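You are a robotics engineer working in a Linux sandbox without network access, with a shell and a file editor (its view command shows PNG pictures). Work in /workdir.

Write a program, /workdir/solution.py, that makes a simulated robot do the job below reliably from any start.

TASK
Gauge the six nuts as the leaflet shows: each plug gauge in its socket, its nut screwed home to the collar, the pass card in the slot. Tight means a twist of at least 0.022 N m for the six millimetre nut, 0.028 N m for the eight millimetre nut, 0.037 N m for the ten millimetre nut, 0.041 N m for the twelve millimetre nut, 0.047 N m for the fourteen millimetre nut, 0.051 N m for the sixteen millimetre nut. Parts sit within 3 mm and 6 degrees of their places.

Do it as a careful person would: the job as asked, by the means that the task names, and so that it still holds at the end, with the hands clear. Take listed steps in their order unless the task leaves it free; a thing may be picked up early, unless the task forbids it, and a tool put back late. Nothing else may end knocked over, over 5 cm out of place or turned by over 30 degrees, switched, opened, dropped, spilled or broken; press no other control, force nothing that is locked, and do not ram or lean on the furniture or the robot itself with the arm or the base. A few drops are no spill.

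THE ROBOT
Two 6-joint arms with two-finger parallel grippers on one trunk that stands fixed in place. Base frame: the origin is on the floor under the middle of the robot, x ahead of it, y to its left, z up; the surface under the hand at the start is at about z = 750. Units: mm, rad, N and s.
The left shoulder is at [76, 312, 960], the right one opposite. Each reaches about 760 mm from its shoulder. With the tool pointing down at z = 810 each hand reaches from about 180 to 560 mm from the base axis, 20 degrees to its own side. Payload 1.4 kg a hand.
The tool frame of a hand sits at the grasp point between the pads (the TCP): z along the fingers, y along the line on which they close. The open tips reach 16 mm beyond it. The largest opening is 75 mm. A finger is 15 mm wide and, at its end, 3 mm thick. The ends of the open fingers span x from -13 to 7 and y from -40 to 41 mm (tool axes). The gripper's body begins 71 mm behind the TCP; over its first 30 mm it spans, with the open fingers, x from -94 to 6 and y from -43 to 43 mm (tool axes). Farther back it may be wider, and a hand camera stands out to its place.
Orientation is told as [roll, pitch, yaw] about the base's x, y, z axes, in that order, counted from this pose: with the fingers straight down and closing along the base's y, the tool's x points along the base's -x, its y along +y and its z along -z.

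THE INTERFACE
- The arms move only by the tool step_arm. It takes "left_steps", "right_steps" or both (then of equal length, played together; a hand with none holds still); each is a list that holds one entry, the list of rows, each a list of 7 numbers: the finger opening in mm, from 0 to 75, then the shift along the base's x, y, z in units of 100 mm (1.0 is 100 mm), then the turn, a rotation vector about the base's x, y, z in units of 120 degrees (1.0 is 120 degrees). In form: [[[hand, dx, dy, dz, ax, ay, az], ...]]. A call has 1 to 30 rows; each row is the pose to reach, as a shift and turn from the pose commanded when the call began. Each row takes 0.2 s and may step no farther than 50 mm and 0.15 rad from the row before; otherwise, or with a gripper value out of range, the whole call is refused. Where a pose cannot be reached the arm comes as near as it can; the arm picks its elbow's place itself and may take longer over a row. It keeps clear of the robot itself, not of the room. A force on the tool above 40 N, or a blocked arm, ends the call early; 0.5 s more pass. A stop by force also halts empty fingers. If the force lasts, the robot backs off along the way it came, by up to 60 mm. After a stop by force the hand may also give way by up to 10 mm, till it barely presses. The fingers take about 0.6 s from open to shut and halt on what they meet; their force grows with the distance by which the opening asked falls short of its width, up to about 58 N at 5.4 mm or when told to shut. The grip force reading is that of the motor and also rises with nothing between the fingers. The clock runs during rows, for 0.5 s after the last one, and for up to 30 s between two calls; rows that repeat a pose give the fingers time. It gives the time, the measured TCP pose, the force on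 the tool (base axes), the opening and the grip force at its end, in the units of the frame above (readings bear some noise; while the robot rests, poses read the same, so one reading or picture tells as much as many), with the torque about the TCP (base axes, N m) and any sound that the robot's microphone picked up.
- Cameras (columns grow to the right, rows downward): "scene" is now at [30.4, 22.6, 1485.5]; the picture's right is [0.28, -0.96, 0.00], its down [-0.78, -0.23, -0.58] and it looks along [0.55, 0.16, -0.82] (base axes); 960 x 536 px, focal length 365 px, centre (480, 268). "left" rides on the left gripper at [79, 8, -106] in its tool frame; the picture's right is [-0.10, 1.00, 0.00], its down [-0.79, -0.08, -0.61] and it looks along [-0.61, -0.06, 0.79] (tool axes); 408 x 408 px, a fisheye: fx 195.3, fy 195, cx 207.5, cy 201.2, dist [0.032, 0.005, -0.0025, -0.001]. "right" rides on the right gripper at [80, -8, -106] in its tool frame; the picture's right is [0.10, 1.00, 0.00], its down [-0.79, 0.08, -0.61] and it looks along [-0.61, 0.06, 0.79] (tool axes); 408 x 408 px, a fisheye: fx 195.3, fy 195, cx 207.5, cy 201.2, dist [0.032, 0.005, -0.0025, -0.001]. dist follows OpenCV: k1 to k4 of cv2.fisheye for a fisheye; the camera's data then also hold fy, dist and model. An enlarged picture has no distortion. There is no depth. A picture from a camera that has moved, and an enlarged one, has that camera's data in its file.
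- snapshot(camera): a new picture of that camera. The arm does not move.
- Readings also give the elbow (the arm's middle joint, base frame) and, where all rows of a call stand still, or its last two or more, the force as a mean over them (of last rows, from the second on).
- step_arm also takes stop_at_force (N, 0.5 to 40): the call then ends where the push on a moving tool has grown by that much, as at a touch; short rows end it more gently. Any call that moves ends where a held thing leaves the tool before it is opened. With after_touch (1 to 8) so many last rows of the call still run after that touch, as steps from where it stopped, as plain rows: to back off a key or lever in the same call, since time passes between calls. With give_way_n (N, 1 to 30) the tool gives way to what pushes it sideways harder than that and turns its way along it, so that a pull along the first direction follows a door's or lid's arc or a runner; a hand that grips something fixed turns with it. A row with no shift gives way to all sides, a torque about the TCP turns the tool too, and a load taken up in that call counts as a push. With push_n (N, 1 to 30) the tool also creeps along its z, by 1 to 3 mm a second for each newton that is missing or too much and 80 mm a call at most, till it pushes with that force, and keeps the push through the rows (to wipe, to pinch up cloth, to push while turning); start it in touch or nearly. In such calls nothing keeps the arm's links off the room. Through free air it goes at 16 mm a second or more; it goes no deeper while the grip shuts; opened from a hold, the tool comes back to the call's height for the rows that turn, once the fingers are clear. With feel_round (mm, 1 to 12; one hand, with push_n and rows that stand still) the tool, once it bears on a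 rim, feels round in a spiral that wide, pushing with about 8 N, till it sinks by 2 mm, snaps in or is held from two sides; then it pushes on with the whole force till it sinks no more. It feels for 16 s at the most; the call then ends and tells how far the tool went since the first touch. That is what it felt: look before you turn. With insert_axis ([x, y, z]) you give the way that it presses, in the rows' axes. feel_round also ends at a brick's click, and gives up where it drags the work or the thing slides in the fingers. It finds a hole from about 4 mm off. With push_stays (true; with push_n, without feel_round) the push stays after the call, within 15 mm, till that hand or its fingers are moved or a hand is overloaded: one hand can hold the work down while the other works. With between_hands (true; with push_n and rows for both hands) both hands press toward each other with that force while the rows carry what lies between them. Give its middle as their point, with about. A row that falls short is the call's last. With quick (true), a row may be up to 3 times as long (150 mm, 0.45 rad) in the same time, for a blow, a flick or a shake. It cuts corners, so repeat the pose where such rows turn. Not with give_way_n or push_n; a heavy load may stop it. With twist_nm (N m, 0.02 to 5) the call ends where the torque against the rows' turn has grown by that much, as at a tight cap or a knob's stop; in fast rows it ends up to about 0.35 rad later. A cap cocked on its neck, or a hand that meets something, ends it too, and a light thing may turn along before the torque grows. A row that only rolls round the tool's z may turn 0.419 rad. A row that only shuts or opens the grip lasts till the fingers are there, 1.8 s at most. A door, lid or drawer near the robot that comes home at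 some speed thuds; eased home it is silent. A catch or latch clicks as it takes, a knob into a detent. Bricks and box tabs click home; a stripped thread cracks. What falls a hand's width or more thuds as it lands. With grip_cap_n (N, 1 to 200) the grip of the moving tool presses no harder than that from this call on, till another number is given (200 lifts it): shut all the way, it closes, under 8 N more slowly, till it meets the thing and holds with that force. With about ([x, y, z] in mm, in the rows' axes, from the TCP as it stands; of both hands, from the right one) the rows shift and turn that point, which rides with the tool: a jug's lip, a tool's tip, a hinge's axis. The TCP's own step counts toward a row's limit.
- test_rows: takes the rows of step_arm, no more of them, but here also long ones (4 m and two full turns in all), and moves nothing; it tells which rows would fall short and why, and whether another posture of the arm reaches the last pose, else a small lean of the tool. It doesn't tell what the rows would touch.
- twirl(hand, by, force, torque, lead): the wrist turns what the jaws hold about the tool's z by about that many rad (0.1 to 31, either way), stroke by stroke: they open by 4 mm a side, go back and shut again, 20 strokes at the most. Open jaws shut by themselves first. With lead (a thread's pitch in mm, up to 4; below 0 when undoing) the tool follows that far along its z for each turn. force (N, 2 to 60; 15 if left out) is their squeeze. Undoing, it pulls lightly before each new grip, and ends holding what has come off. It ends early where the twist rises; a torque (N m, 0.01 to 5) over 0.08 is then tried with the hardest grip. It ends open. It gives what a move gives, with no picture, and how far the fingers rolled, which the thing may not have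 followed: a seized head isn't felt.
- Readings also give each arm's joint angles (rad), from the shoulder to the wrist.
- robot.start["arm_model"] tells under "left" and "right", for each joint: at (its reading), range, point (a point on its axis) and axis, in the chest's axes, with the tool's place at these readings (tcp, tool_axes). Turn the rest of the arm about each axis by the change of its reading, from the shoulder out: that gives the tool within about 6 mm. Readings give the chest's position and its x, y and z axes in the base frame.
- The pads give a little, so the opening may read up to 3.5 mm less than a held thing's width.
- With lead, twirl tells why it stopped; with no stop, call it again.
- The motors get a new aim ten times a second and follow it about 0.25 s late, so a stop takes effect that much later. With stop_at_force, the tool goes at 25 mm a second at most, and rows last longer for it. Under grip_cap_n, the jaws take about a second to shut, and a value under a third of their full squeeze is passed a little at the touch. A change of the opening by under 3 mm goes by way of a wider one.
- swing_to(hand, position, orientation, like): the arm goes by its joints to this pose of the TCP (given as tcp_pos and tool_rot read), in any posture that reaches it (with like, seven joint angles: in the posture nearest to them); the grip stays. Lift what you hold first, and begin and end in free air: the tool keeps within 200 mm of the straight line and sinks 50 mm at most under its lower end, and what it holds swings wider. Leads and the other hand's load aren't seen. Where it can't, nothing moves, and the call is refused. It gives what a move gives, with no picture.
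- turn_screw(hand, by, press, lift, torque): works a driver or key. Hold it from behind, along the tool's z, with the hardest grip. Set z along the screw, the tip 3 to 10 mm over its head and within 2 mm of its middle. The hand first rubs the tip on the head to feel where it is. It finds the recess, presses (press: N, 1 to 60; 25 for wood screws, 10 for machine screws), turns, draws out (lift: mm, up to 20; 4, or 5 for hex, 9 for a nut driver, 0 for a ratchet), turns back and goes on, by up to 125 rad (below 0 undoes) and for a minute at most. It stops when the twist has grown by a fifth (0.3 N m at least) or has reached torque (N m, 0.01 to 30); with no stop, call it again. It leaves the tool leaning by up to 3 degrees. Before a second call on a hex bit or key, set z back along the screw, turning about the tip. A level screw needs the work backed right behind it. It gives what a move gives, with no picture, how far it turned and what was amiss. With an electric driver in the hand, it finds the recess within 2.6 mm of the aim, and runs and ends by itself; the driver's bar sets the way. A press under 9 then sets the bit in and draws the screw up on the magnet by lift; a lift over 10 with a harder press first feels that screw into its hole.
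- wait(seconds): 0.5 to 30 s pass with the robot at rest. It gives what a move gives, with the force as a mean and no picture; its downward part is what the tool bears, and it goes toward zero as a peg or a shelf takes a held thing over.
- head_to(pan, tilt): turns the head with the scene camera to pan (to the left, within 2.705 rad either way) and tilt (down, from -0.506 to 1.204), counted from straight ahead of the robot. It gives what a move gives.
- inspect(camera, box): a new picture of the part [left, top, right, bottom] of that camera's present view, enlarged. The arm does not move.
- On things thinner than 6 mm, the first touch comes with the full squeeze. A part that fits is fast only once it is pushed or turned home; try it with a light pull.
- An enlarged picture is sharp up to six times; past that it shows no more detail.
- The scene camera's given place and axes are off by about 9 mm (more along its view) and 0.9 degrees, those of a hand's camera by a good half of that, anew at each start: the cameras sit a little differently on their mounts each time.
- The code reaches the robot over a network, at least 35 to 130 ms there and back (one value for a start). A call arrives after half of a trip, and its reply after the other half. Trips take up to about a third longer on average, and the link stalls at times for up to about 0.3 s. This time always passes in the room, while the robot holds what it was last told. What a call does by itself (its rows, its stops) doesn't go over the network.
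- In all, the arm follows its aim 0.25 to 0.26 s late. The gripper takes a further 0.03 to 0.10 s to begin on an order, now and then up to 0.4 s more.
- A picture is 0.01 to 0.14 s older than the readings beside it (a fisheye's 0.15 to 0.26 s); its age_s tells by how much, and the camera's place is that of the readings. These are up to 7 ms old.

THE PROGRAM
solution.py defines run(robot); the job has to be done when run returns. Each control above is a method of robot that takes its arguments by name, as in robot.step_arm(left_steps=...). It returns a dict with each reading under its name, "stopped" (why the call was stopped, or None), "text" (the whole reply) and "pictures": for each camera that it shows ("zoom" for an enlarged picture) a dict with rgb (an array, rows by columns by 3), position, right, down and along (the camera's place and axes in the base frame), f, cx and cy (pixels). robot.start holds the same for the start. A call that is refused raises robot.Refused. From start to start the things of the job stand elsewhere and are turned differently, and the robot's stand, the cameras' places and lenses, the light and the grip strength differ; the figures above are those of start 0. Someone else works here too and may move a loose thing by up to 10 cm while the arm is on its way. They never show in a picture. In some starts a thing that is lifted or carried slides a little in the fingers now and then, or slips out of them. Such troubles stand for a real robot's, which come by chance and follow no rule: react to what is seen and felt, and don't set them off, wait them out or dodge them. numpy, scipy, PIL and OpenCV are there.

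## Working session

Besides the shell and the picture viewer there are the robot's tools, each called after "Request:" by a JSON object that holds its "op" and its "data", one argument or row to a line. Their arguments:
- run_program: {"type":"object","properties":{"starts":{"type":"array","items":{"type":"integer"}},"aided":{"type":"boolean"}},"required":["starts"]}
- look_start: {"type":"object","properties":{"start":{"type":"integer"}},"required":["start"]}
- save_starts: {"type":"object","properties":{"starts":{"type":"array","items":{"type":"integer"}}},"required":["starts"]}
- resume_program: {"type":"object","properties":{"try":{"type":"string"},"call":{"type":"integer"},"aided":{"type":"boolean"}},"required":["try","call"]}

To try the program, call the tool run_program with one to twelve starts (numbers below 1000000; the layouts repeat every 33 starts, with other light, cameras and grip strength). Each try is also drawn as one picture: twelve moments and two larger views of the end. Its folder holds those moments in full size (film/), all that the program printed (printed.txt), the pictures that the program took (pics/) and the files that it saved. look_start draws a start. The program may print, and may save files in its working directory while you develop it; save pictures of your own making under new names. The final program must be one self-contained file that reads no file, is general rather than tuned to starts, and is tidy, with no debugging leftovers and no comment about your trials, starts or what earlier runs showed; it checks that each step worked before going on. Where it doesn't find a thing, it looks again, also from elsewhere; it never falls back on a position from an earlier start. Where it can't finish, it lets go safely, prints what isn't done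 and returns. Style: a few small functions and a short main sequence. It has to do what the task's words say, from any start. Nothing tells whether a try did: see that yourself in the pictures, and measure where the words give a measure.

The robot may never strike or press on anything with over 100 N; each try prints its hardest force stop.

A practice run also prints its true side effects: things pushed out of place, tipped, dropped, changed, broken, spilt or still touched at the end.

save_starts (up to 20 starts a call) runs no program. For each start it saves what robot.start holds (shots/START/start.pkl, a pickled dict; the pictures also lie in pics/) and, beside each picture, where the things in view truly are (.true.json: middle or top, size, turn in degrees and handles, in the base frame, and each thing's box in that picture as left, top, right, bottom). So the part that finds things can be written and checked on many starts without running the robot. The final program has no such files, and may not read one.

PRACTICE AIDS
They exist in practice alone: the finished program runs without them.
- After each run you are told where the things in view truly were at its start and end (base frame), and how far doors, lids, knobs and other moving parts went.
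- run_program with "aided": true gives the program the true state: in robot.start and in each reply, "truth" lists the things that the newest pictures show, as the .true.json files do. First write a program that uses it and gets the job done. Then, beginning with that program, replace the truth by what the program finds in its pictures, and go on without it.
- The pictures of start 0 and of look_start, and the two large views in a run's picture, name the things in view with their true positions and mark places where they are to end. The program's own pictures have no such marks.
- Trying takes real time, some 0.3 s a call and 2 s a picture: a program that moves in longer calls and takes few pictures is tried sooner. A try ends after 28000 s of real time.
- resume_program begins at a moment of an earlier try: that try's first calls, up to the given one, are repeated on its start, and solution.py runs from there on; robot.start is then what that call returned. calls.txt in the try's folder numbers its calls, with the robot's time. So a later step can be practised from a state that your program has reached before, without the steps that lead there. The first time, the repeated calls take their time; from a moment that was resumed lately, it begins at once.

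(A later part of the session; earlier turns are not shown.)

Request:
{"op": "run_program", "data": {
  "starts": [350,351,352,355,345,346,347,348,330,333,336,339],
  "aided": true
}}

```text
start 350: the program ran to its end; ended at 1185 s after 791 calls; force stops 0; side effects: none; picture: runs/036_start350/film.png
truly, at the start (base frame, mm): white plug gauge middle [440.0, 203.0, 793.0], turned -65.0 degrees; yellow plug gauge middle [340.0, 158.0, 794.0], turned -65.0 degrees; red plug gauge middle [390.0, 181.0, 795.0], turned -65.0 degrees; green plug gauge middle [417.0, 254.0, 795.0], turned -65.0 degrees; blue plug gauge middle [317.0, 209.0, 796.0], turned -65.0 degrees; purple plug gauge middle [367.0, 231.0, 796.0], turned -65.0 degrees; green pass card middle [281.0, 162.0, 787.0], turned -65.0 degrees; six millimetre nut middle [460.0, -253.0, 762.0], turned -63.0 degrees; eight millimetre nut middle [399.0, -204.0, 765.0], turned -118.0 degrees; ten millimetre nut middle [423.0, -208.0, 768.0], turned -144.0 degrees; twelve millimetre nut middle [350.0, -178.0, 771.0], turned -118.0 degrees; fourteen millimetre nut middle [365.0, -237.0, 774.0], turned -44.0 degrees; sixteen millimetre nut middle [423.0, -276.0, 777.0], turned -118.0 degrees; wooden gauge holder middle [356.0, 196.0, 763.0], turned -65.0 degrees; small open cardboard box middle [453.0, -543.0, 867.0], turned 90.0 degrees; first off tray middle [387.0, -227.0, 758.0], turned -118.0 degrees
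truly, at the end (base frame, mm): white plug gauge middle [416.0, 90.0, 795.0], turned -89.0 degrees; yellow plug gauge middle [340.0, 158.0, 794.0], turned -65.0 degrees; red plug gauge middle [416.0, -20.0, 796.0], turned -89.0 degrees; green plug gauge middle [417.0, 254.0, 795.0], turned -65.0 degrees; blue plug gauge middle [317.0, 209.0, 796.0], turned -65.0 degrees; purple plug gauge middle [367.0, 231.0, 796.0], turned -65.0 degrees; green pass card middle [281.0, 162.0, 787.0], turned -65.0 degrees; six millimetre nut middle [416.0, 90.0, 834.0], turned 15.0 degrees; eight millimetre nut middle [399.0, -204.0, 765.0], turned -118.0 degrees; ten millimetre nut middle [416.0, -20.0, 840.0], turned -46.0 degrees; twelve millimetre nut middle [350.0, -178.0, 771.0], turned -118.0 degrees; fourteen millimetre nut middle [365.0, -237.0, 774.0], turned -44.0 degrees; sixteen millimetre nut middle [423.0, -276.0, 777.0], turned -118.0 degrees; small open cardboard box middle [453.0, -543.0, 867.0], turned 90.0 degrees; first off tray middle [387.0, -227.0, 758.0], turned -118.0 degrees; wooden gauge holder middle [356.0, 196.0, 763.0], turned -65.0 degrees
calls 791 real 1644

start 351: the program ran to its end; ended at 1136 s after 792 calls; force stops 0; side effects: none; picture: runs/036_start351/film.png
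truly, at the start (base frame, mm): white plug gauge middle [477.0, 64.0, 793.0], turned -101.0 degrees; yellow plug gauge middle [369.0, 85.0, 794.0], turned -101.0 degrees; red plug gauge middle [423.0, 75.0, 795.0], turned -101.0 degrees; green plug gauge middle [488.0, 119.0, 795.0], turned -101.0 degrees; blue plug gauge middle [380.0, 140.0, 796.0], turned -101.0 degrees; purple plug gauge middle [434.0, 129.0, 796.0], turned -101.0 degrees; green pass card middle [323.0, 123.0, 787.0], turned -101.0 degrees; six millimetre nut middle [339.0, -454.0, 762.0], turned -70.0 degrees; eight millimetre nut middle [373.0, -386.0, 765.0], turned -70.0 degrees; ten millimetre nut middle [424.0, -367.0, 768.0], turned -70.0 degrees; twelve millimetre nut middle [321.0, -405.0, 771.0], turned -70.0 degrees; fourteen millimetre nut middle [376.0, -427.0, 774.0], turned -92.0 degrees; sixteen millimetre nut middle [442.0, -427.0, 777.0], turned 172.0 degrees; first off tray middle [382.0, -410.0, 758.0], turned -70.0 degrees; wooden gauge holder middle [404.0, 107.0, 763.0], turned -101.0 degrees; leaflet middle [652.0, -64.0, 883.0], turned -87.0 degrees
truly, at the end (base frame, mm): white plug gauge middle [466.0, -60.0, 795.0], turned -92.0 degrees; yellow plug gauge middle [369.0, 85.0, 794.0], turned -101.0 degrees; red plug gauge middle [466.0, -170.0, 796.0], turned -90.0 degrees; green plug gauge middle [488.0, 119.0, 795.0], turned -101.0 degrees; blue plug gauge middle [380.0, 140.0, 796.0], turned -101.0 degrees; purple plug gauge middle [434.0, 129.0, 796.0], turned -101.0 degrees; green pass card middle [323.0, 123.0, 787.0], turned -101.0 degrees; six millimetre nut middle [466.0, -60.0, 834.0], turned -2.0 degrees; eight millimetre nut middle [373.0, -386.0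, 765.0], turned -70.0 degrees; ten millimetre nut middle [466.0, -170.0, 840.0], turned -14.0 degrees; twelve millimetre nut middle [321.0, -405.0, 771.0], turned -70.0 degrees; fourteen millimetre nut middle [376.0, -427.0, 774.0], turned -92.0 degrees; sixteen millimetre nut middle [442.0, -427.0, 777.0], turned 172.0 degrees; first off tray middle [382.0, -410.0, 758.0], turned -70.0 degrees; small open cardboard box middle [503.0, -693.0, 867.0], turned 90.0 degrees
calls 792 real 1562

start 352: the program ran to its end; ended at 1291 s after 859 calls; force stops 0; side effects: none; picture: runs/036_start352/film.png
truly, at the start (base frame, mm): white plug gauge middle [515.0, 182.0, 793.0], turned -93.0 degrees; yellow plug gauge middle [405.0, 188.0, 794.0], turned -93.0 degrees; red plug gauge middle [460.0, 185.0, 795.0], turned -93.0 degrees; green plug gauge middle [518.0, 238.0, 795.0], turned -93.0 degrees; blue plug gauge middle [408.0, 244.0, 796.0], turned -93.0 degrees; purple plug gauge middle [463.0, 241.0, 796.0], turned -93.0 degrees; green pass card middle [355.0, 218.0, 787.0], turned -93.0 degrees; six millimetre nut middle [417.0, -237.0, 762.0], turned 99.0 degrees; eight millimetre nut middle [396.0, -211.0, 765.0], turned 68.0 degrees; ten millimetre nut middle [327.0, -253.0, 768.0], turned -73.0 degrees; twelve millimetre nut middle [469.0, -245.0, 771.0], turned -146.0 degrees; fourteen millimetre nut middle [358.0, -204.0, 774.0], turned 164.0 degrees; sixteen millimetre nut middle [370.0, -278.0, 777.0], turned -133.0 degrees; first off tray middle [407.0, -250.0, 758.0], turned -111.0 degrees; wooden gauge holder middle [437.0, 214.0, 763.0], turned -93.0 degrees
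truly, at the end (base frame, mm): white plug gauge middle [466.0, 40.0, 795.0], turned -91.0 degrees; yellow plug gauge middle [405.0, 188.0, 794.0], turned -93.0 degrees; red plug gauge middle [466.0, -70.0, 796.0], turned -91.0 degrees; green plug gauge middle [518.0, 238.0, 795.0], turned -93.0 degrees; blue plug gauge middle [408.0, 244.0, 796.0], turned -93.0 degrees; purple plug gauge middle [463.0, 241.0, 796.0], turned -93.0 degrees; green pass card middle [355.0, 218.0, 787.0], turned -93.0 degrees; six millimetre nut middle [466.0, 40.0, 834.0], turned 135.0 degrees; eight millimetre nut middle [396.0, -211.0, 765.0], turned 68.0 degrees; ten millimetre nut middle [466.0, -70.0, 840.0], turned -2.0 degrees; twelve millimetre nut middle [469.0, -245.0, 771.0], turned -146.0 degrees; fourteen millimetre nut middle [358.0, -204.0, 774.0], turned 164.0 degrees; sixteen millimetre nut middle [370.0, -278.0, 777.0], turned -133.0 degrees; small open cardboard box middle [503.0, -593.0, 867.0], turned 90.0 degrees; first off tray middle [407.0, -250.0, 758.0], turned -111.0 degrees; wooden gauge holder middle [436.0, 214.0, 763.0], turned -93.0 degrees
calls 859 real 1655

start 355: the program ran to its end; ended at 1204 s after 817 calls; force stops 0; side effects: none; picture: runs/036_start355/film.png
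truly, at the start (base frame, mm): white plug gauge middle [453.0, 237.0, 793.0], turned -52.0 degrees; yellow plug gauge middle [366.0, 170.0, 794.0], turned -52.0 degrees; red plug gauge middle [410.0, 203.0, 795.0], turned -52.0 degrees; green plug gauge middle [419.0, 281.0, 795.0], turned -52.0 degrees; blue plug gauge middle [332.0, 214.0, 796.0], turned -52.0 degrees; purple plug gauge middle [376.0, 247.0, 796.0], turned -52.0 degrees; green pass card middle [308.0, 160.0, 787.0], turned -52.0 degrees; six millimetre nut middle [337.0, -202.0, 762.0], turned -35.0 degrees; eight millimetre nut middle [374.0, -190.0, 765.0], turned -11.0 degrees; ten millimetre nut middle [416.0, -221.0, 768.0], turned -107.0 degrees; twelve millimetre nut middle [290.0, -216.0, 771.0], turned -19.0 degrees; fourteen millimetre nut middle [323.0, -253.0, 774.0], turned 64.0 degrees; sixteen millimetre nut middle [376.0, -264.0, 777.0], turned -94.0 degrees; first off tray middle [355.0, -230.0, 758.0], turned -107.0 degrees; wooden gauge holder middle [373.0, 210.0, 763.0], turned -52.0 degrees; leaflet middle [652.0, -83.0, 883.0], turned -80.0 degrees
truly, at the end (base frame, mm): white plug gauge middle [416.0, 90.0, 795.0], turned -91.0 degrees; yellow plug gauge middle [366.0, 170.0, 794.0], turned -52.0 degrees; red plug gauge middle [416.0, -20.0, 796.0], turned -91.0 degrees; green plug gauge middle [419.0, 281.0, 795.0], turned -52.0 degrees; blue plug gauge middle [332.0, 214.0, 796.0], turned -52.0 degrees; purple plug gauge middle [376.0, 247.0, 796.0], turned -52.0 degrees; green pass card middle [308.0, 160.0, 787.0], turned -52.0 degrees; six millimetre nut middle [416.0, 90.0, 834.0], turned 14.0 degrees; eight millimetre nut middle [374.0, -190.0, 765.0],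 turned -11.0 degrees; ten millimetre nut middle [416.0, -20.0, 840.0], turned -46.0 degrees; twelve millimetre nut middle [290.0, -216.0, 771.0], turned -19.0 degrees; fourteen millimetre nut middle [323.0, -253.0, 774.0], turned 64.0 degrees; sixteen millimetre nut middle [376.0, -264.0, 777.0], turned -94.0 degrees; small open cardboard box middle [453.0, -543.0, 867.0], turned 90.0 degrees; first off tray middle [355.0, -230.0, 758.0], turned -107.0 degrees; wooden gauge holder middle [373.0, 210.0, 763.0], turned -52.0 degrees
calls 817 real 1669

start 345: the program ran to its end; ended at 1127 s after 785 calls; force stops 0; side effects: none; picture: runs/036_start345/film.png
truly, at the start (base frame, mm): white plug gauge middle [536.0, 39.0, 793.0], turned -75.0 degrees; yellow plug gauge middle [430.0, 10.0, 794.0], turned -75.0 degrees; red plug gauge middle [483.0, 24.0, 795.0], turned -75.0 degrees; green plug gauge middle [522.0, 93.0, 795.0], turned -75.0 degrees; blue plug gauge middle [416.0, 64.0, 796.0], turned -75.0 degrees; purple plug gauge middle [469.0, 79.0, 796.0], turned -75.0 degrees; green pass card middle [373.0, 24.0, 787.0], turned -75.0 degrees; six millimetre nut middle [407.0, -426.0, 762.0], turned -46.0 degrees; eight millimetre nut middle [507.0, -410.0, 765.0], turned 61.0 degrees; ten millimetre nut middle [544.0, -416.0, 768.0], turned -118.0 degrees; twelve millimetre nut middle [447.0, -364.0, 771.0], turned -118.0 degrees; fourteen millimetre nut middle [462.0, -412.0, 774.0], turned 61.0 degrees; sixteen millimetre nut middle [519.0, -462.0, 777.0], turned -118.0 degrees; first off tray middle [483.0, -413.0, 758.0], turned -118.0 degrees; small open cardboard box middle [553.0, -693.0, 867.0], turned 90.0 degrees
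truly, at the end (base frame, mm): white plug gauge middle [516.0, -60.0, 795.0], turned -91.0 degrees; yellow plug gauge middle [430.0, 10.0, 794.0], turned -75.0 degrees; red plug gauge middle [516.0, -170.0, 796.0], turned -90.0 degrees; green plug gauge middle [522.0, 93.0, 795.0], turned -75.0 degrees; blue plug gauge middle [416.0, 64.0, 796.0], turned -75.0 degrees; purple plug gauge middle [469.0, 79.0, 796.0], turned -75.0 degrees; green pass card middle [373.0, 24.0, 787.0], turned -75.0 degrees; six millimetre nut middle [516.0, -60.0, 834.0], turned 120.0 degrees; eight millimetre nut middle [507.0, -410.0, 765.0], turned 61.0 degrees; ten millimetre nut middle [516.0, -170.0, 840.0], turned -15.0 degrees; twelve millimetre nut middle [447.0, -364.0, 771.0], turned -118.0 degrees; fourteen millimetre nut middle [462.0, -412.0, 774.0], turned 61.0 degrees; sixteen millimetre nut middle [519.0, -462.0, 777.0], turned -118.0 degrees; first off tray middle [483.0, -413.0, 758.0], turned -118.0 degrees; small open cardboard box middle [553.0, -693.0, 867.0], turned 90.0 degrees
calls 785 real 1551

start 346: the program ran to its end; ended at 1170 s after 810 calls; force stops 0; side effects: none; picture: runs/036_start346/film.png
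truly, at the start (base frame, mm): white plug gauge middle [541.0, 127.0, 793.0], turned -107.0 degrees; yellow plug gauge middle [436.0, 159.0, 794.0], turned -107.0 degrees; red plug gauge middle [488.0, 143.0, 795.0], turned -107.0 degrees; green plug gauge middle [557.0, 181.0, 795.0], turned -107.0 degrees; blue plug gauge middle [452.0, 213.0, 796.0], turned -107.0 degrees; purple plug gauge middle [505.0, 197.0, 796.0], turned -107.0 degrees; green pass card middle [394.0, 201.0, 787.0], turned -107.0 degrees; six millimetre nut middle [375.0, -368.0, 762.0], turned 13.0 degrees; eight millimetre nut middle [420.0, -321.0, 765.0], turned -82.0 degrees; ten millimetre nut middle [492.0, -312.0, 768.0], turned 8.0 degrees; twelve millimetre nut middle [380.0, -318.0, 771.0], turned 64.0 degrees; fourteen millimetre nut middle [419.0, -388.0, 774.0], turned -27.0 degrees; sixteen millimetre nut middle [482.0, -364.0, 777.0], turned -82.0 degrees; first off tray middle [424.0, -346.0, 758.0], turned -82.0 degrees; wooden gauge holder middle [473.0, 177.0, 763.0], turned -107.0 degrees
truly, at the end (base frame, mm): white plug gauge middle [516.0, -10.0, 795.0], turned -90.0 degrees; yellow plug gauge middle [436.0, 159.0, 794.0], turned -107.0 degrees; red plug gauge middle [516.0, -120.0, 796.0], turned -92.0 degrees; green plug gauge middle [557.0, 181.0, 795.0], turned -107.0 degrees; blue plug gauge middle [452.0, 213.0, 796.0], turned -107.0 degrees; purple plug gauge middle [505.0, 197.0, 796.0], turned -107.0 degrees; green pass card middle [394.0, 201.0, 787.0], turned -107.0 degrees; six millimetre nut middle [516.0, -10.0, 834.0], turned 60.0 degrees; eight millimetre nut middle [420.0, -321.0, 765.0], turned -82.0 degrees; ten millimetre nut middle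 [516.0, -120.0, 840.0], turned 57.0 degrees; twelve millimetre nut middle [380.0, -318.0, 771.0], turned 64.0 degrees; fourteen millimetre nut middle [419.0, -388.0, 774.0], turned -27.0 degrees; sixteen millimetre nut middle [482.0, -364.0, 777.0], turned -82.0 degrees; first off tray middle [424.0, -346.0, 758.0], turned -82.0 degrees; small open cardboard box middle [553.0, -643.0, 867.0], turned 90.0 degrees
calls 810 real 1580

start 347: the program ran to its end; ended at 1386 s after 908 calls; force stops 0; side effects: none; picture: runs/036_start347/film.png
truly, at the start (base frame, mm): white plug gauge middle [573.0, 78.0, 793.0], turned -123.0 degrees; yellow plug gauge middle [481.0, 139.0, 794.0], turned -123.0 degrees; red plug gauge middle [527.0, 109.0, 795.0], turned -123.0 degrees; green plug gauge middle [604.0, 125.0, 795.0], turned -123.0 degrees; blue plug gauge middle [512.0, 186.0, 796.0], turned -123.0 degrees; purple plug gauge middle [558.0, 155.0, 796.0], turned -123.0 degrees; green pass card middle [453.0, 191.0, 787.0], turned -123.0 degrees; six millimetre nut middle [458.0, -402.0, 762.0], turned 20.0 degrees; eight millimetre nut middle [484.0, -349.0, 765.0], turned -33.0 degrees; ten millimetre nut middle [533.0, -290.0, 768.0], turned -57.0 degrees; twelve millimetre nut middle [441.0, -351.0, 771.0], turned -57.0 degrees; fourteen millimetre nut middle [509.0, -385.0, 774.0], turned -168.0 degrees; sixteen millimetre nut middle [572.0, -328.0, 777.0], turned -95.0 degrees; small open cardboard box middle [553.0, -643.0, 867.0], turned 90.0 degrees; first off tray middle [501.0, -342.0, 758.0], turned -57.0 degrees; wooden gauge holder middle [522.0, 146.0, 763.0], turned -123.0 degrees
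truly, at the end (base frame, mm): white plug gauge middle [516.0, -10.0, 795.0], turned -150.0 degrees; yellow plug gauge middle [481.0, 139.0, 794.0], turned -123.0 degrees; red plug gauge middle [516.0, -120.0, 796.0], turned -151.0 degrees; green plug gauge middle [604.0, 125.0, 795.0], turned -123.0 degrees; blue plug gauge middle [512.0, 186.0, 796.0], turned -123.0 degrees; purple plug gauge middle [558.0, 155.0, 796.0], turned -123.0 degrees; green pass card middle [453.0, 191.0, 787.0], turned -123.0 degrees; six millimetre nut middle [516.0, -10.0, 834.0], turned 62.0 degrees; eight millimetre nut middle [484.0, -349.0, 765.0], turned -33.0 degrees; ten millimetre nut middle [516.0, -120.0, 840.0], turned -15.0 degrees; twelve millimetre nut middle [441.0, -351.0, 771.0], turned -57.0 degrees; fourteen millimetre nut middle [509.0, -385.0, 774.0], turned -168.0 degrees; sixteen millimetre nut middle [572.0, -328.0, 777.0], turned -95.0 degrees; first off tray middle [501.0, -342.0, 758.0], turned -57.0 degrees; small open cardboard box middle [553.0, -643.0, 867.0], turned 90.0 degrees
calls 908 real 1742

start 348: the program ran to its end; ended at 1322 s after 852 calls; force stops 0; side effects: none; picture: runs/036_start348/film.png
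truly, at the start (base frame, mm): white plug gauge middle [512.0, 149.0, 793.0], turned -80.0 degrees; yellow plug gauge middle [404.0, 130.0, 794.0], turned -80.0 degrees; red plug gauge middle [458.0, 140.0, 795.0], turned -80.0 degrees; green plug gauge middle [503.0, 204.0, 795.0], turned -80.0 degrees; blue plug gauge middle [394.0, 185.0, 796.0], turned -80.0 degrees; purple plug gauge middle [448.0, 195.0, 796.0], turned -80.0 degrees; green pass card middle [348.0, 149.0, 787.0], turned -80.0 degrees; six millimetre nut middle [391.0, -352.0, 762.0], turned -14.0 degrees; eight millimetre nut middle [408.0, -262.0, 765.0], turned 171.0 degrees; ten millimetre nut middle [478.0, -269.0, 768.0], turned -81.0 degrees; twelve millimetre nut middle [370.0, -286.0, 771.0], turned -81.0 degrees; fourteen millimetre nut middle [445.0, -338.0, 774.0], turned -65.0 degrees; sixteen millimetre nut middle [486.0, -321.0, 777.0], turned -81.0 degrees; first off tray middle [428.0, -303.0, 758.0], turned -81.0 degrees; wooden gauge holder middle [429.0, 163.0, 763.0], turned -80.0 degrees; leaflet middle [720.0, -172.0, 883.0], turned -85.0 degrees
truly, at the end (base frame, mm): white plug gauge middle [466.0, -10.0, 795.0], turned -90.0 degrees; yellow plug gauge middle [404.0, 130.0, 794.0], turned -80.0 degrees; red plug gauge middle [466.0, -120.0, 796.0], turned -90.0 degrees; green plug gauge middle [503.0, 204.0, 795.0], turned -80.0 degrees; blue plug gauge middle [394.0, 185.0, 796.0], turned -80.0 degrees; purple plug gauge middle [448.0, 195.0, 796.0], turned -80.0 degrees; green pass card middle [348.0, 149.0, 787.0], turned -80.0 degrees; six millimetre nut middle [466.0, -10.0, 834.0], turned 121.0 degrees; eight millimetre nut middle [408.0, -262.0, 765.0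], turned 171.0 degrees; ten millimetre nut middle [466.0, -120.0, 840.0], turned -14.0 degrees; twelve millimetre nut middle [370.0, -286.0, 771.0], turned -81.0 degrees; fourteen millimetre nut middle [445.0, -338.0, 774.0], turned -65.0 degrees; sixteen millimetre nut middle [486.0, -321.0, 777.0], turned -81.0 degrees; first off tray middle [428.0, -303.0, 758.0], turned -81.0 degrees; small open cardboard box middle [503.0, -643.0, 867.0], turned 90.0 degrees
calls 852 real 1771

start 330: the program ran to its end; ended at 1235 s after 821 calls; force stops 0; side effects: none; picture: runs/036_start330/film.png
truly, at the start (base frame, mm): white plug gauge middle [509.0, 216.0, 793.0], turned -70.0 degrees; yellow plug gauge middle [406.0, 179.0, 794.0], turned -70.0 degrees; red plug gauge middle [458.0, 197.0, 795.0], turned -70.0 degrees; green plug gauge middle [490.0, 269.0, 795.0], turned -70.0 degrees; blue plug gauge middle [387.0, 231.0, 796.0], turned -70.0 degrees; purple plug gauge middle [439.0, 250.0, 796.0], turned -70.0 degrees; green pass card middle [347.0, 187.0, 787.0], turned -70.0 degrees; eight millimetre nut middle [506.0, -230.0, 765.0], turned -105.0 degrees; ten millimetre nut middle [538.0, -240.0, 768.0], turned -87.0 degrees; twelve millimetre nut middle [429.0, -246.0, 771.0], turned -87.0 degrees; fourteen millimetre nut middle [494.0, -280.0, 774.0], turned -77.0 degrees; sixteen millimetre nut middle [541.0, -292.0, 777.0], turned -87.0 degrees; small open cardboard box middle [503.0, -543.0, 867.0], turned 90.0 degrees; first off tray middle [485.0, -269.0, 758.0], turned -87.0 degrees; wooden gauge holder middle [425.0, 215.0, 763.0], turned -70.0 degrees
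truly, at the end (base frame, mm): white plug gauge middle [466.0, 90.0, 795.0], turned -91.0 degrees; yellow plug gauge middle [406.0, 179.0, 794.0], turned -70.0 degrees; red plug gauge middle [466.0, -20.0, 796.0], turned -91.0 degrees; green plug gauge middle [490.0, 269.0, 795.0], turned -70.0 degrees; blue plug gauge middle [387.0, 231.0, 796.0], turned -70.0 degrees; purple plug gauge middle [439.0, 250.0, 796.0], turned -70.0 degrees; green pass card middle [347.0, 187.0, 787.0], turned -70.0 degrees; six millimetre nut middle [466.0, 90.0, 834.0], turned 135.0 degrees; eight millimetre nut middle [506.0, -230.0, 765.0], turned -105.0 degrees; ten millimetre nut middle [466.0, -20.0, 840.0], turned -2.0 degrees; twelve millimetre nut middle [429.0, -246.0, 771.0], turned -87.0 degrees; fourteen millimetre nut middle [494.0, -280.0, 774.0], turned -77.0 degrees; sixteen millimetre nut middle [541.0, -292.0, 777.0], turned -87.0 degrees; small open cardboard box middle [503.0, -543.0, 867.0], turned 90.0 degrees; wooden gauge holder middle [425.0, 215.0, 763.0], turned -70.0 degrees; first off tray middle [485.0, -269.0, 758.0], turned -87.0 degrees
calls 821 real 1676

start 333: the program ran to its end; ended at 1352 s after 883 calls; force stops 0; side effects: none; picture: runs/036_start333/film.png
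truly, at the start (base frame, mm): white plug gauge middle [520.0, 124.0, 793.0], turned -77.0 degrees; yellow plug gauge middle [413.0, 99.0, 794.0], turned -77.0 degrees; red plug gauge middle [467.0, 111.0, 795.0], turned -77.0 degrees; green plug gauge middle [507.0, 179.0, 795.0], turned -77.0 degrees; blue plug gauge middle [400.0, 153.0, 796.0], turned -77.0 degrees; purple plug gauge middle [454.0, 166.0, 796.0], turned -77.0 degrees; green pass card middle [356.0, 114.0, 787.0], turned -77.0 degrees; six millimetre nut middle [318.0, -448.0, 762.0], turned -78.0 degrees; eight millimetre nut middle [361.0, -386.0, 765.0], turned -78.0 degrees; ten millimetre nut middle [432.0, -365.0, 768.0], turned -105.0 degrees; twelve millimetre nut middle [308.0, -397.0, 771.0], turned -78.0 degrees; fourteen millimetre nut middle [372.0, -437.0, 774.0], turned -78.0 degrees; sixteen millimetre nut middle [426.0, -425.0, 777.0], turned -78.0 degrees; first off tray middle [367.0, -411.0, 758.0], turned -78.0 degrees; leaflet middle [636.0, -216.0, 883.0], turned -91.0 degrees; wooden gauge holder middle [436.0, 133.0, 763.0], turned -77.0 degrees
truly, at the end (base frame, mm): white plug gauge middle [416.0, -60.0, 795.0], turned -91.0 degrees; yellow plug gauge middle [413.0, 99.0, 794.0], turned -77.0 degrees; red plug gauge middle [416.0, -170.0, 796.0], turned -92.0 degrees; green plug gauge middle [507.0, 179.0, 795.0], turned -77.0 degrees; blue plug gauge middle [400.0, 153.0, 796.0], turned -77.0 degrees; purple plug gauge middle [454.0, 166.0, 796.0], turned -77.0 degrees; green pass card middle [356.0, 114.0, 787.0], turned -77.0 degrees; six millimetre nut middle [416.0, -60.0, 834.0], turned -1.0 degrees; eight millimetre nut middle [361.0, -386.0, 765.0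], turned -78.0 degrees; ten millimetre nut middle [416.0, -170.0, 840.0], turned -76.0 degrees; twelve millimetre nut middle [308.0, -397.0, 771.0], turned -78.0 degrees; fourteen millimetre nut middle [372.0, -437.0, 774.0], turned -78.0 degrees; sixteen millimetre nut middle [426.0, -425.0, 777.0], turned -78.0 degrees; first off tray middle [367.0, -411.0, 758.0], turned -78.0 degrees; small open cardboard box middle [453.0, -693.0, 867.0], turned 90.0 degrees
152 Mishap: the M6 nut is not where it was
174 Mishap: the M6 nut is not where it was
196 Mishap: the M6 nut is not where it was
calls 883 real 1796

start 336: the program ran to its end; ended at 1230 s after 833 calls; force stops 0; side effects: none; picture: runs/036_start336/film.png
truly, at the start (base frame, mm): white plug gauge middle [551.0, 44.0, 793.0], turned -101.0 degrees; yellow plug gauge middle [443.0, 65.0, 794.0], turned -101.0 degrees; red plug gauge middle [497.0, 54.0, 795.0], turned -101.0 degrees; green plug gauge middle [562.0, 99.0, 795.0], turned -101.0 degrees; blue plug gauge middle [454.0, 120.0, 796.0], turned -101.0 degrees; purple plug gauge middle [508.0, 109.0, 796.0], turned -101.0 degrees; green pass card middle [397.0, 102.0, 787.0], turned -101.0 degrees; six millimetre nut middle [439.0, -411.0, 762.0], turned 105.0 degrees; eight millimetre nut middle [519.0, -382.0, 765.0], turned -126.0 degrees; ten millimetre nut middle [563.0, -415.0, 768.0], turned -126.0 degrees; twelve millimetre nut middle [446.0, -359.0, 771.0], turned -61.0 degrees; fourteen millimetre nut middle [488.0, -424.0, 774.0], turned -126.0 degrees; sixteen millimetre nut middle [532.0, -457.0, 777.0], turned -126.0 degrees; first off tray middle [503.0, -403.0, 758.0], turned -126.0 degrees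; small open cardboard box middle [553.0, -693.0, 867.0], turned 90.0 degrees; wooden gauge holder middle [478.0, 87.0, 763.0], turned -101.0 degrees
truly, at the end (base frame, mm): white plug gauge middle [516.0, -60.0, 795.0], turned -90.0 degrees; yellow plug gauge middle [443.0, 65.0, 794.0], turned -101.0 degrees; red plug gauge middle [516.0, -170.0, 796.0], turned -90.0 degrees; green plug gauge middle [562.0, 99.0, 795.0], turned -101.0 degrees; blue plug gauge middle [454.0, 120.0, 796.0], turned -101.0 degrees; purple plug gauge middle [508.0, 109.0, 796.0], turned -101.0 degrees; green pass card middle [397.0, 102.0, 787.0], turned -101.0 degrees; six millimetre nut middle [516.0, -60.0, 834.0], turned 121.0 degrees; eight millimetre nut middle [519.0, -382.0, 765.0], turned -126.0 degrees; ten millimetre nut middle [516.0, -170.0, 840.0], turned -14.0 degrees; twelve millimetre nut middle [446.0, -359.0, 771.0], turned -61.0 degrees; fourteen millimetre nut middle [488.0, -424.0, 774.0], turned -126.0 degrees; sixteen millimetre nut middle [532.0, -457.0, 777.0], turned -126.0 degrees; first off tray middle [503.0, -403.0, 758.0], turned -126.0 degrees; small open cardboard box middle [553.0, -693.0, 867.0], turned 90.0 degrees
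calls 833 real 1584

start 339: the program ran to its end; ended at 1282 s after 822 calls; force stops 0; side effects: none; picture: runs/036_start339/film.png
truly, at the start (base frame, mm): white plug gauge middle [594.0, 161.0, 793.0], turned -120.0 degrees; yellow plug gauge middle [499.0, 216.0, 794.0], turned -120.0 degrees; red plug gauge middle [547.0, 188.0, 795.0], turned -120.0 degrees; green plug gauge middle [622.0, 209.0, 795.0], turned -120.0 degrees; blue plug gauge middle [527.0, 265.0, 796.0], turned -120.0 degrees; purple plug gauge middle [575.0, 237.0, 796.0], turned -120.0 degrees; green pass card middle [468.0, 267.0, 787.0], turned -120.0 degrees; six millimetre nut middle [420.0, -235.0, 762.0], turned -100.0 degrees; eight millimetre nut middle [483.0, -193.0, 765.0], turned -100.0 degrees; ten millimetre nut middle [537.0, -203.0, 768.0], turned -100.0 degrees; twelve millimetre nut middle [416.0, -181.0, 771.0], turned 129.0 degrees; fourteen millimetre nut middle [474.0, -244.0, 774.0], turned -100.0 degrees; sixteen millimetre nut middle [544.0, -249.0, 777.0], turned 18.0 degrees; small open cardboard box middle [553.0, -543.0, 867.0], turned 90.0 degrees; first off tray middle [478.0, -219.0, 758.0], turned -100.0 degrees; wooden gauge holder middle [539.0, 225.0, 763.0], turned -120.0 degrees
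truly, at the end (base frame, mm): white plug gauge middle [516.0, 90.0, 795.0], turned -151.0 degrees; yellow plug gauge middle [499.0, 216.0, 794.0], turned -120.0 degrees; red plug gauge middle [516.0, -20.0, 796.0], turned -151.0 degrees; green plug gauge middle [622.0, 209.0, 795.0], turned -120.0 degrees; blue plug gauge middle [527.0, 265.0, 796.0], turned -120.0 degrees; purple plug gauge middle [575.0, 237.0, 796.0], turned -120.0 degrees; green pass card middle [468.0, 267.0, 787.0], turned -120.0 degrees; six millimetre nut middle [516.0, 90.0, 834.0], turned -45.0 degrees; eight millimetre nut middle [483.0, -193.0, 765.0], turned -100.0 degrees; ten millimetre nut middle [516.0, -20.0, 840.0], turned 0.0 degrees; twelve millimetre nut middle [416.0, -181.0, 771.0], turned 129.0 degrees; fourteen millimetre nut middle [474.0, -244.0, 774.0], turned -100.0 degrees; sixteen millimetre nut middle [544.0, -249.0, 777.0], turned 18.0 degrees; small open cardboard box middle [553.0, -543.0, 867.0], turned 90.0 degrees
calls 822 real 1644
```

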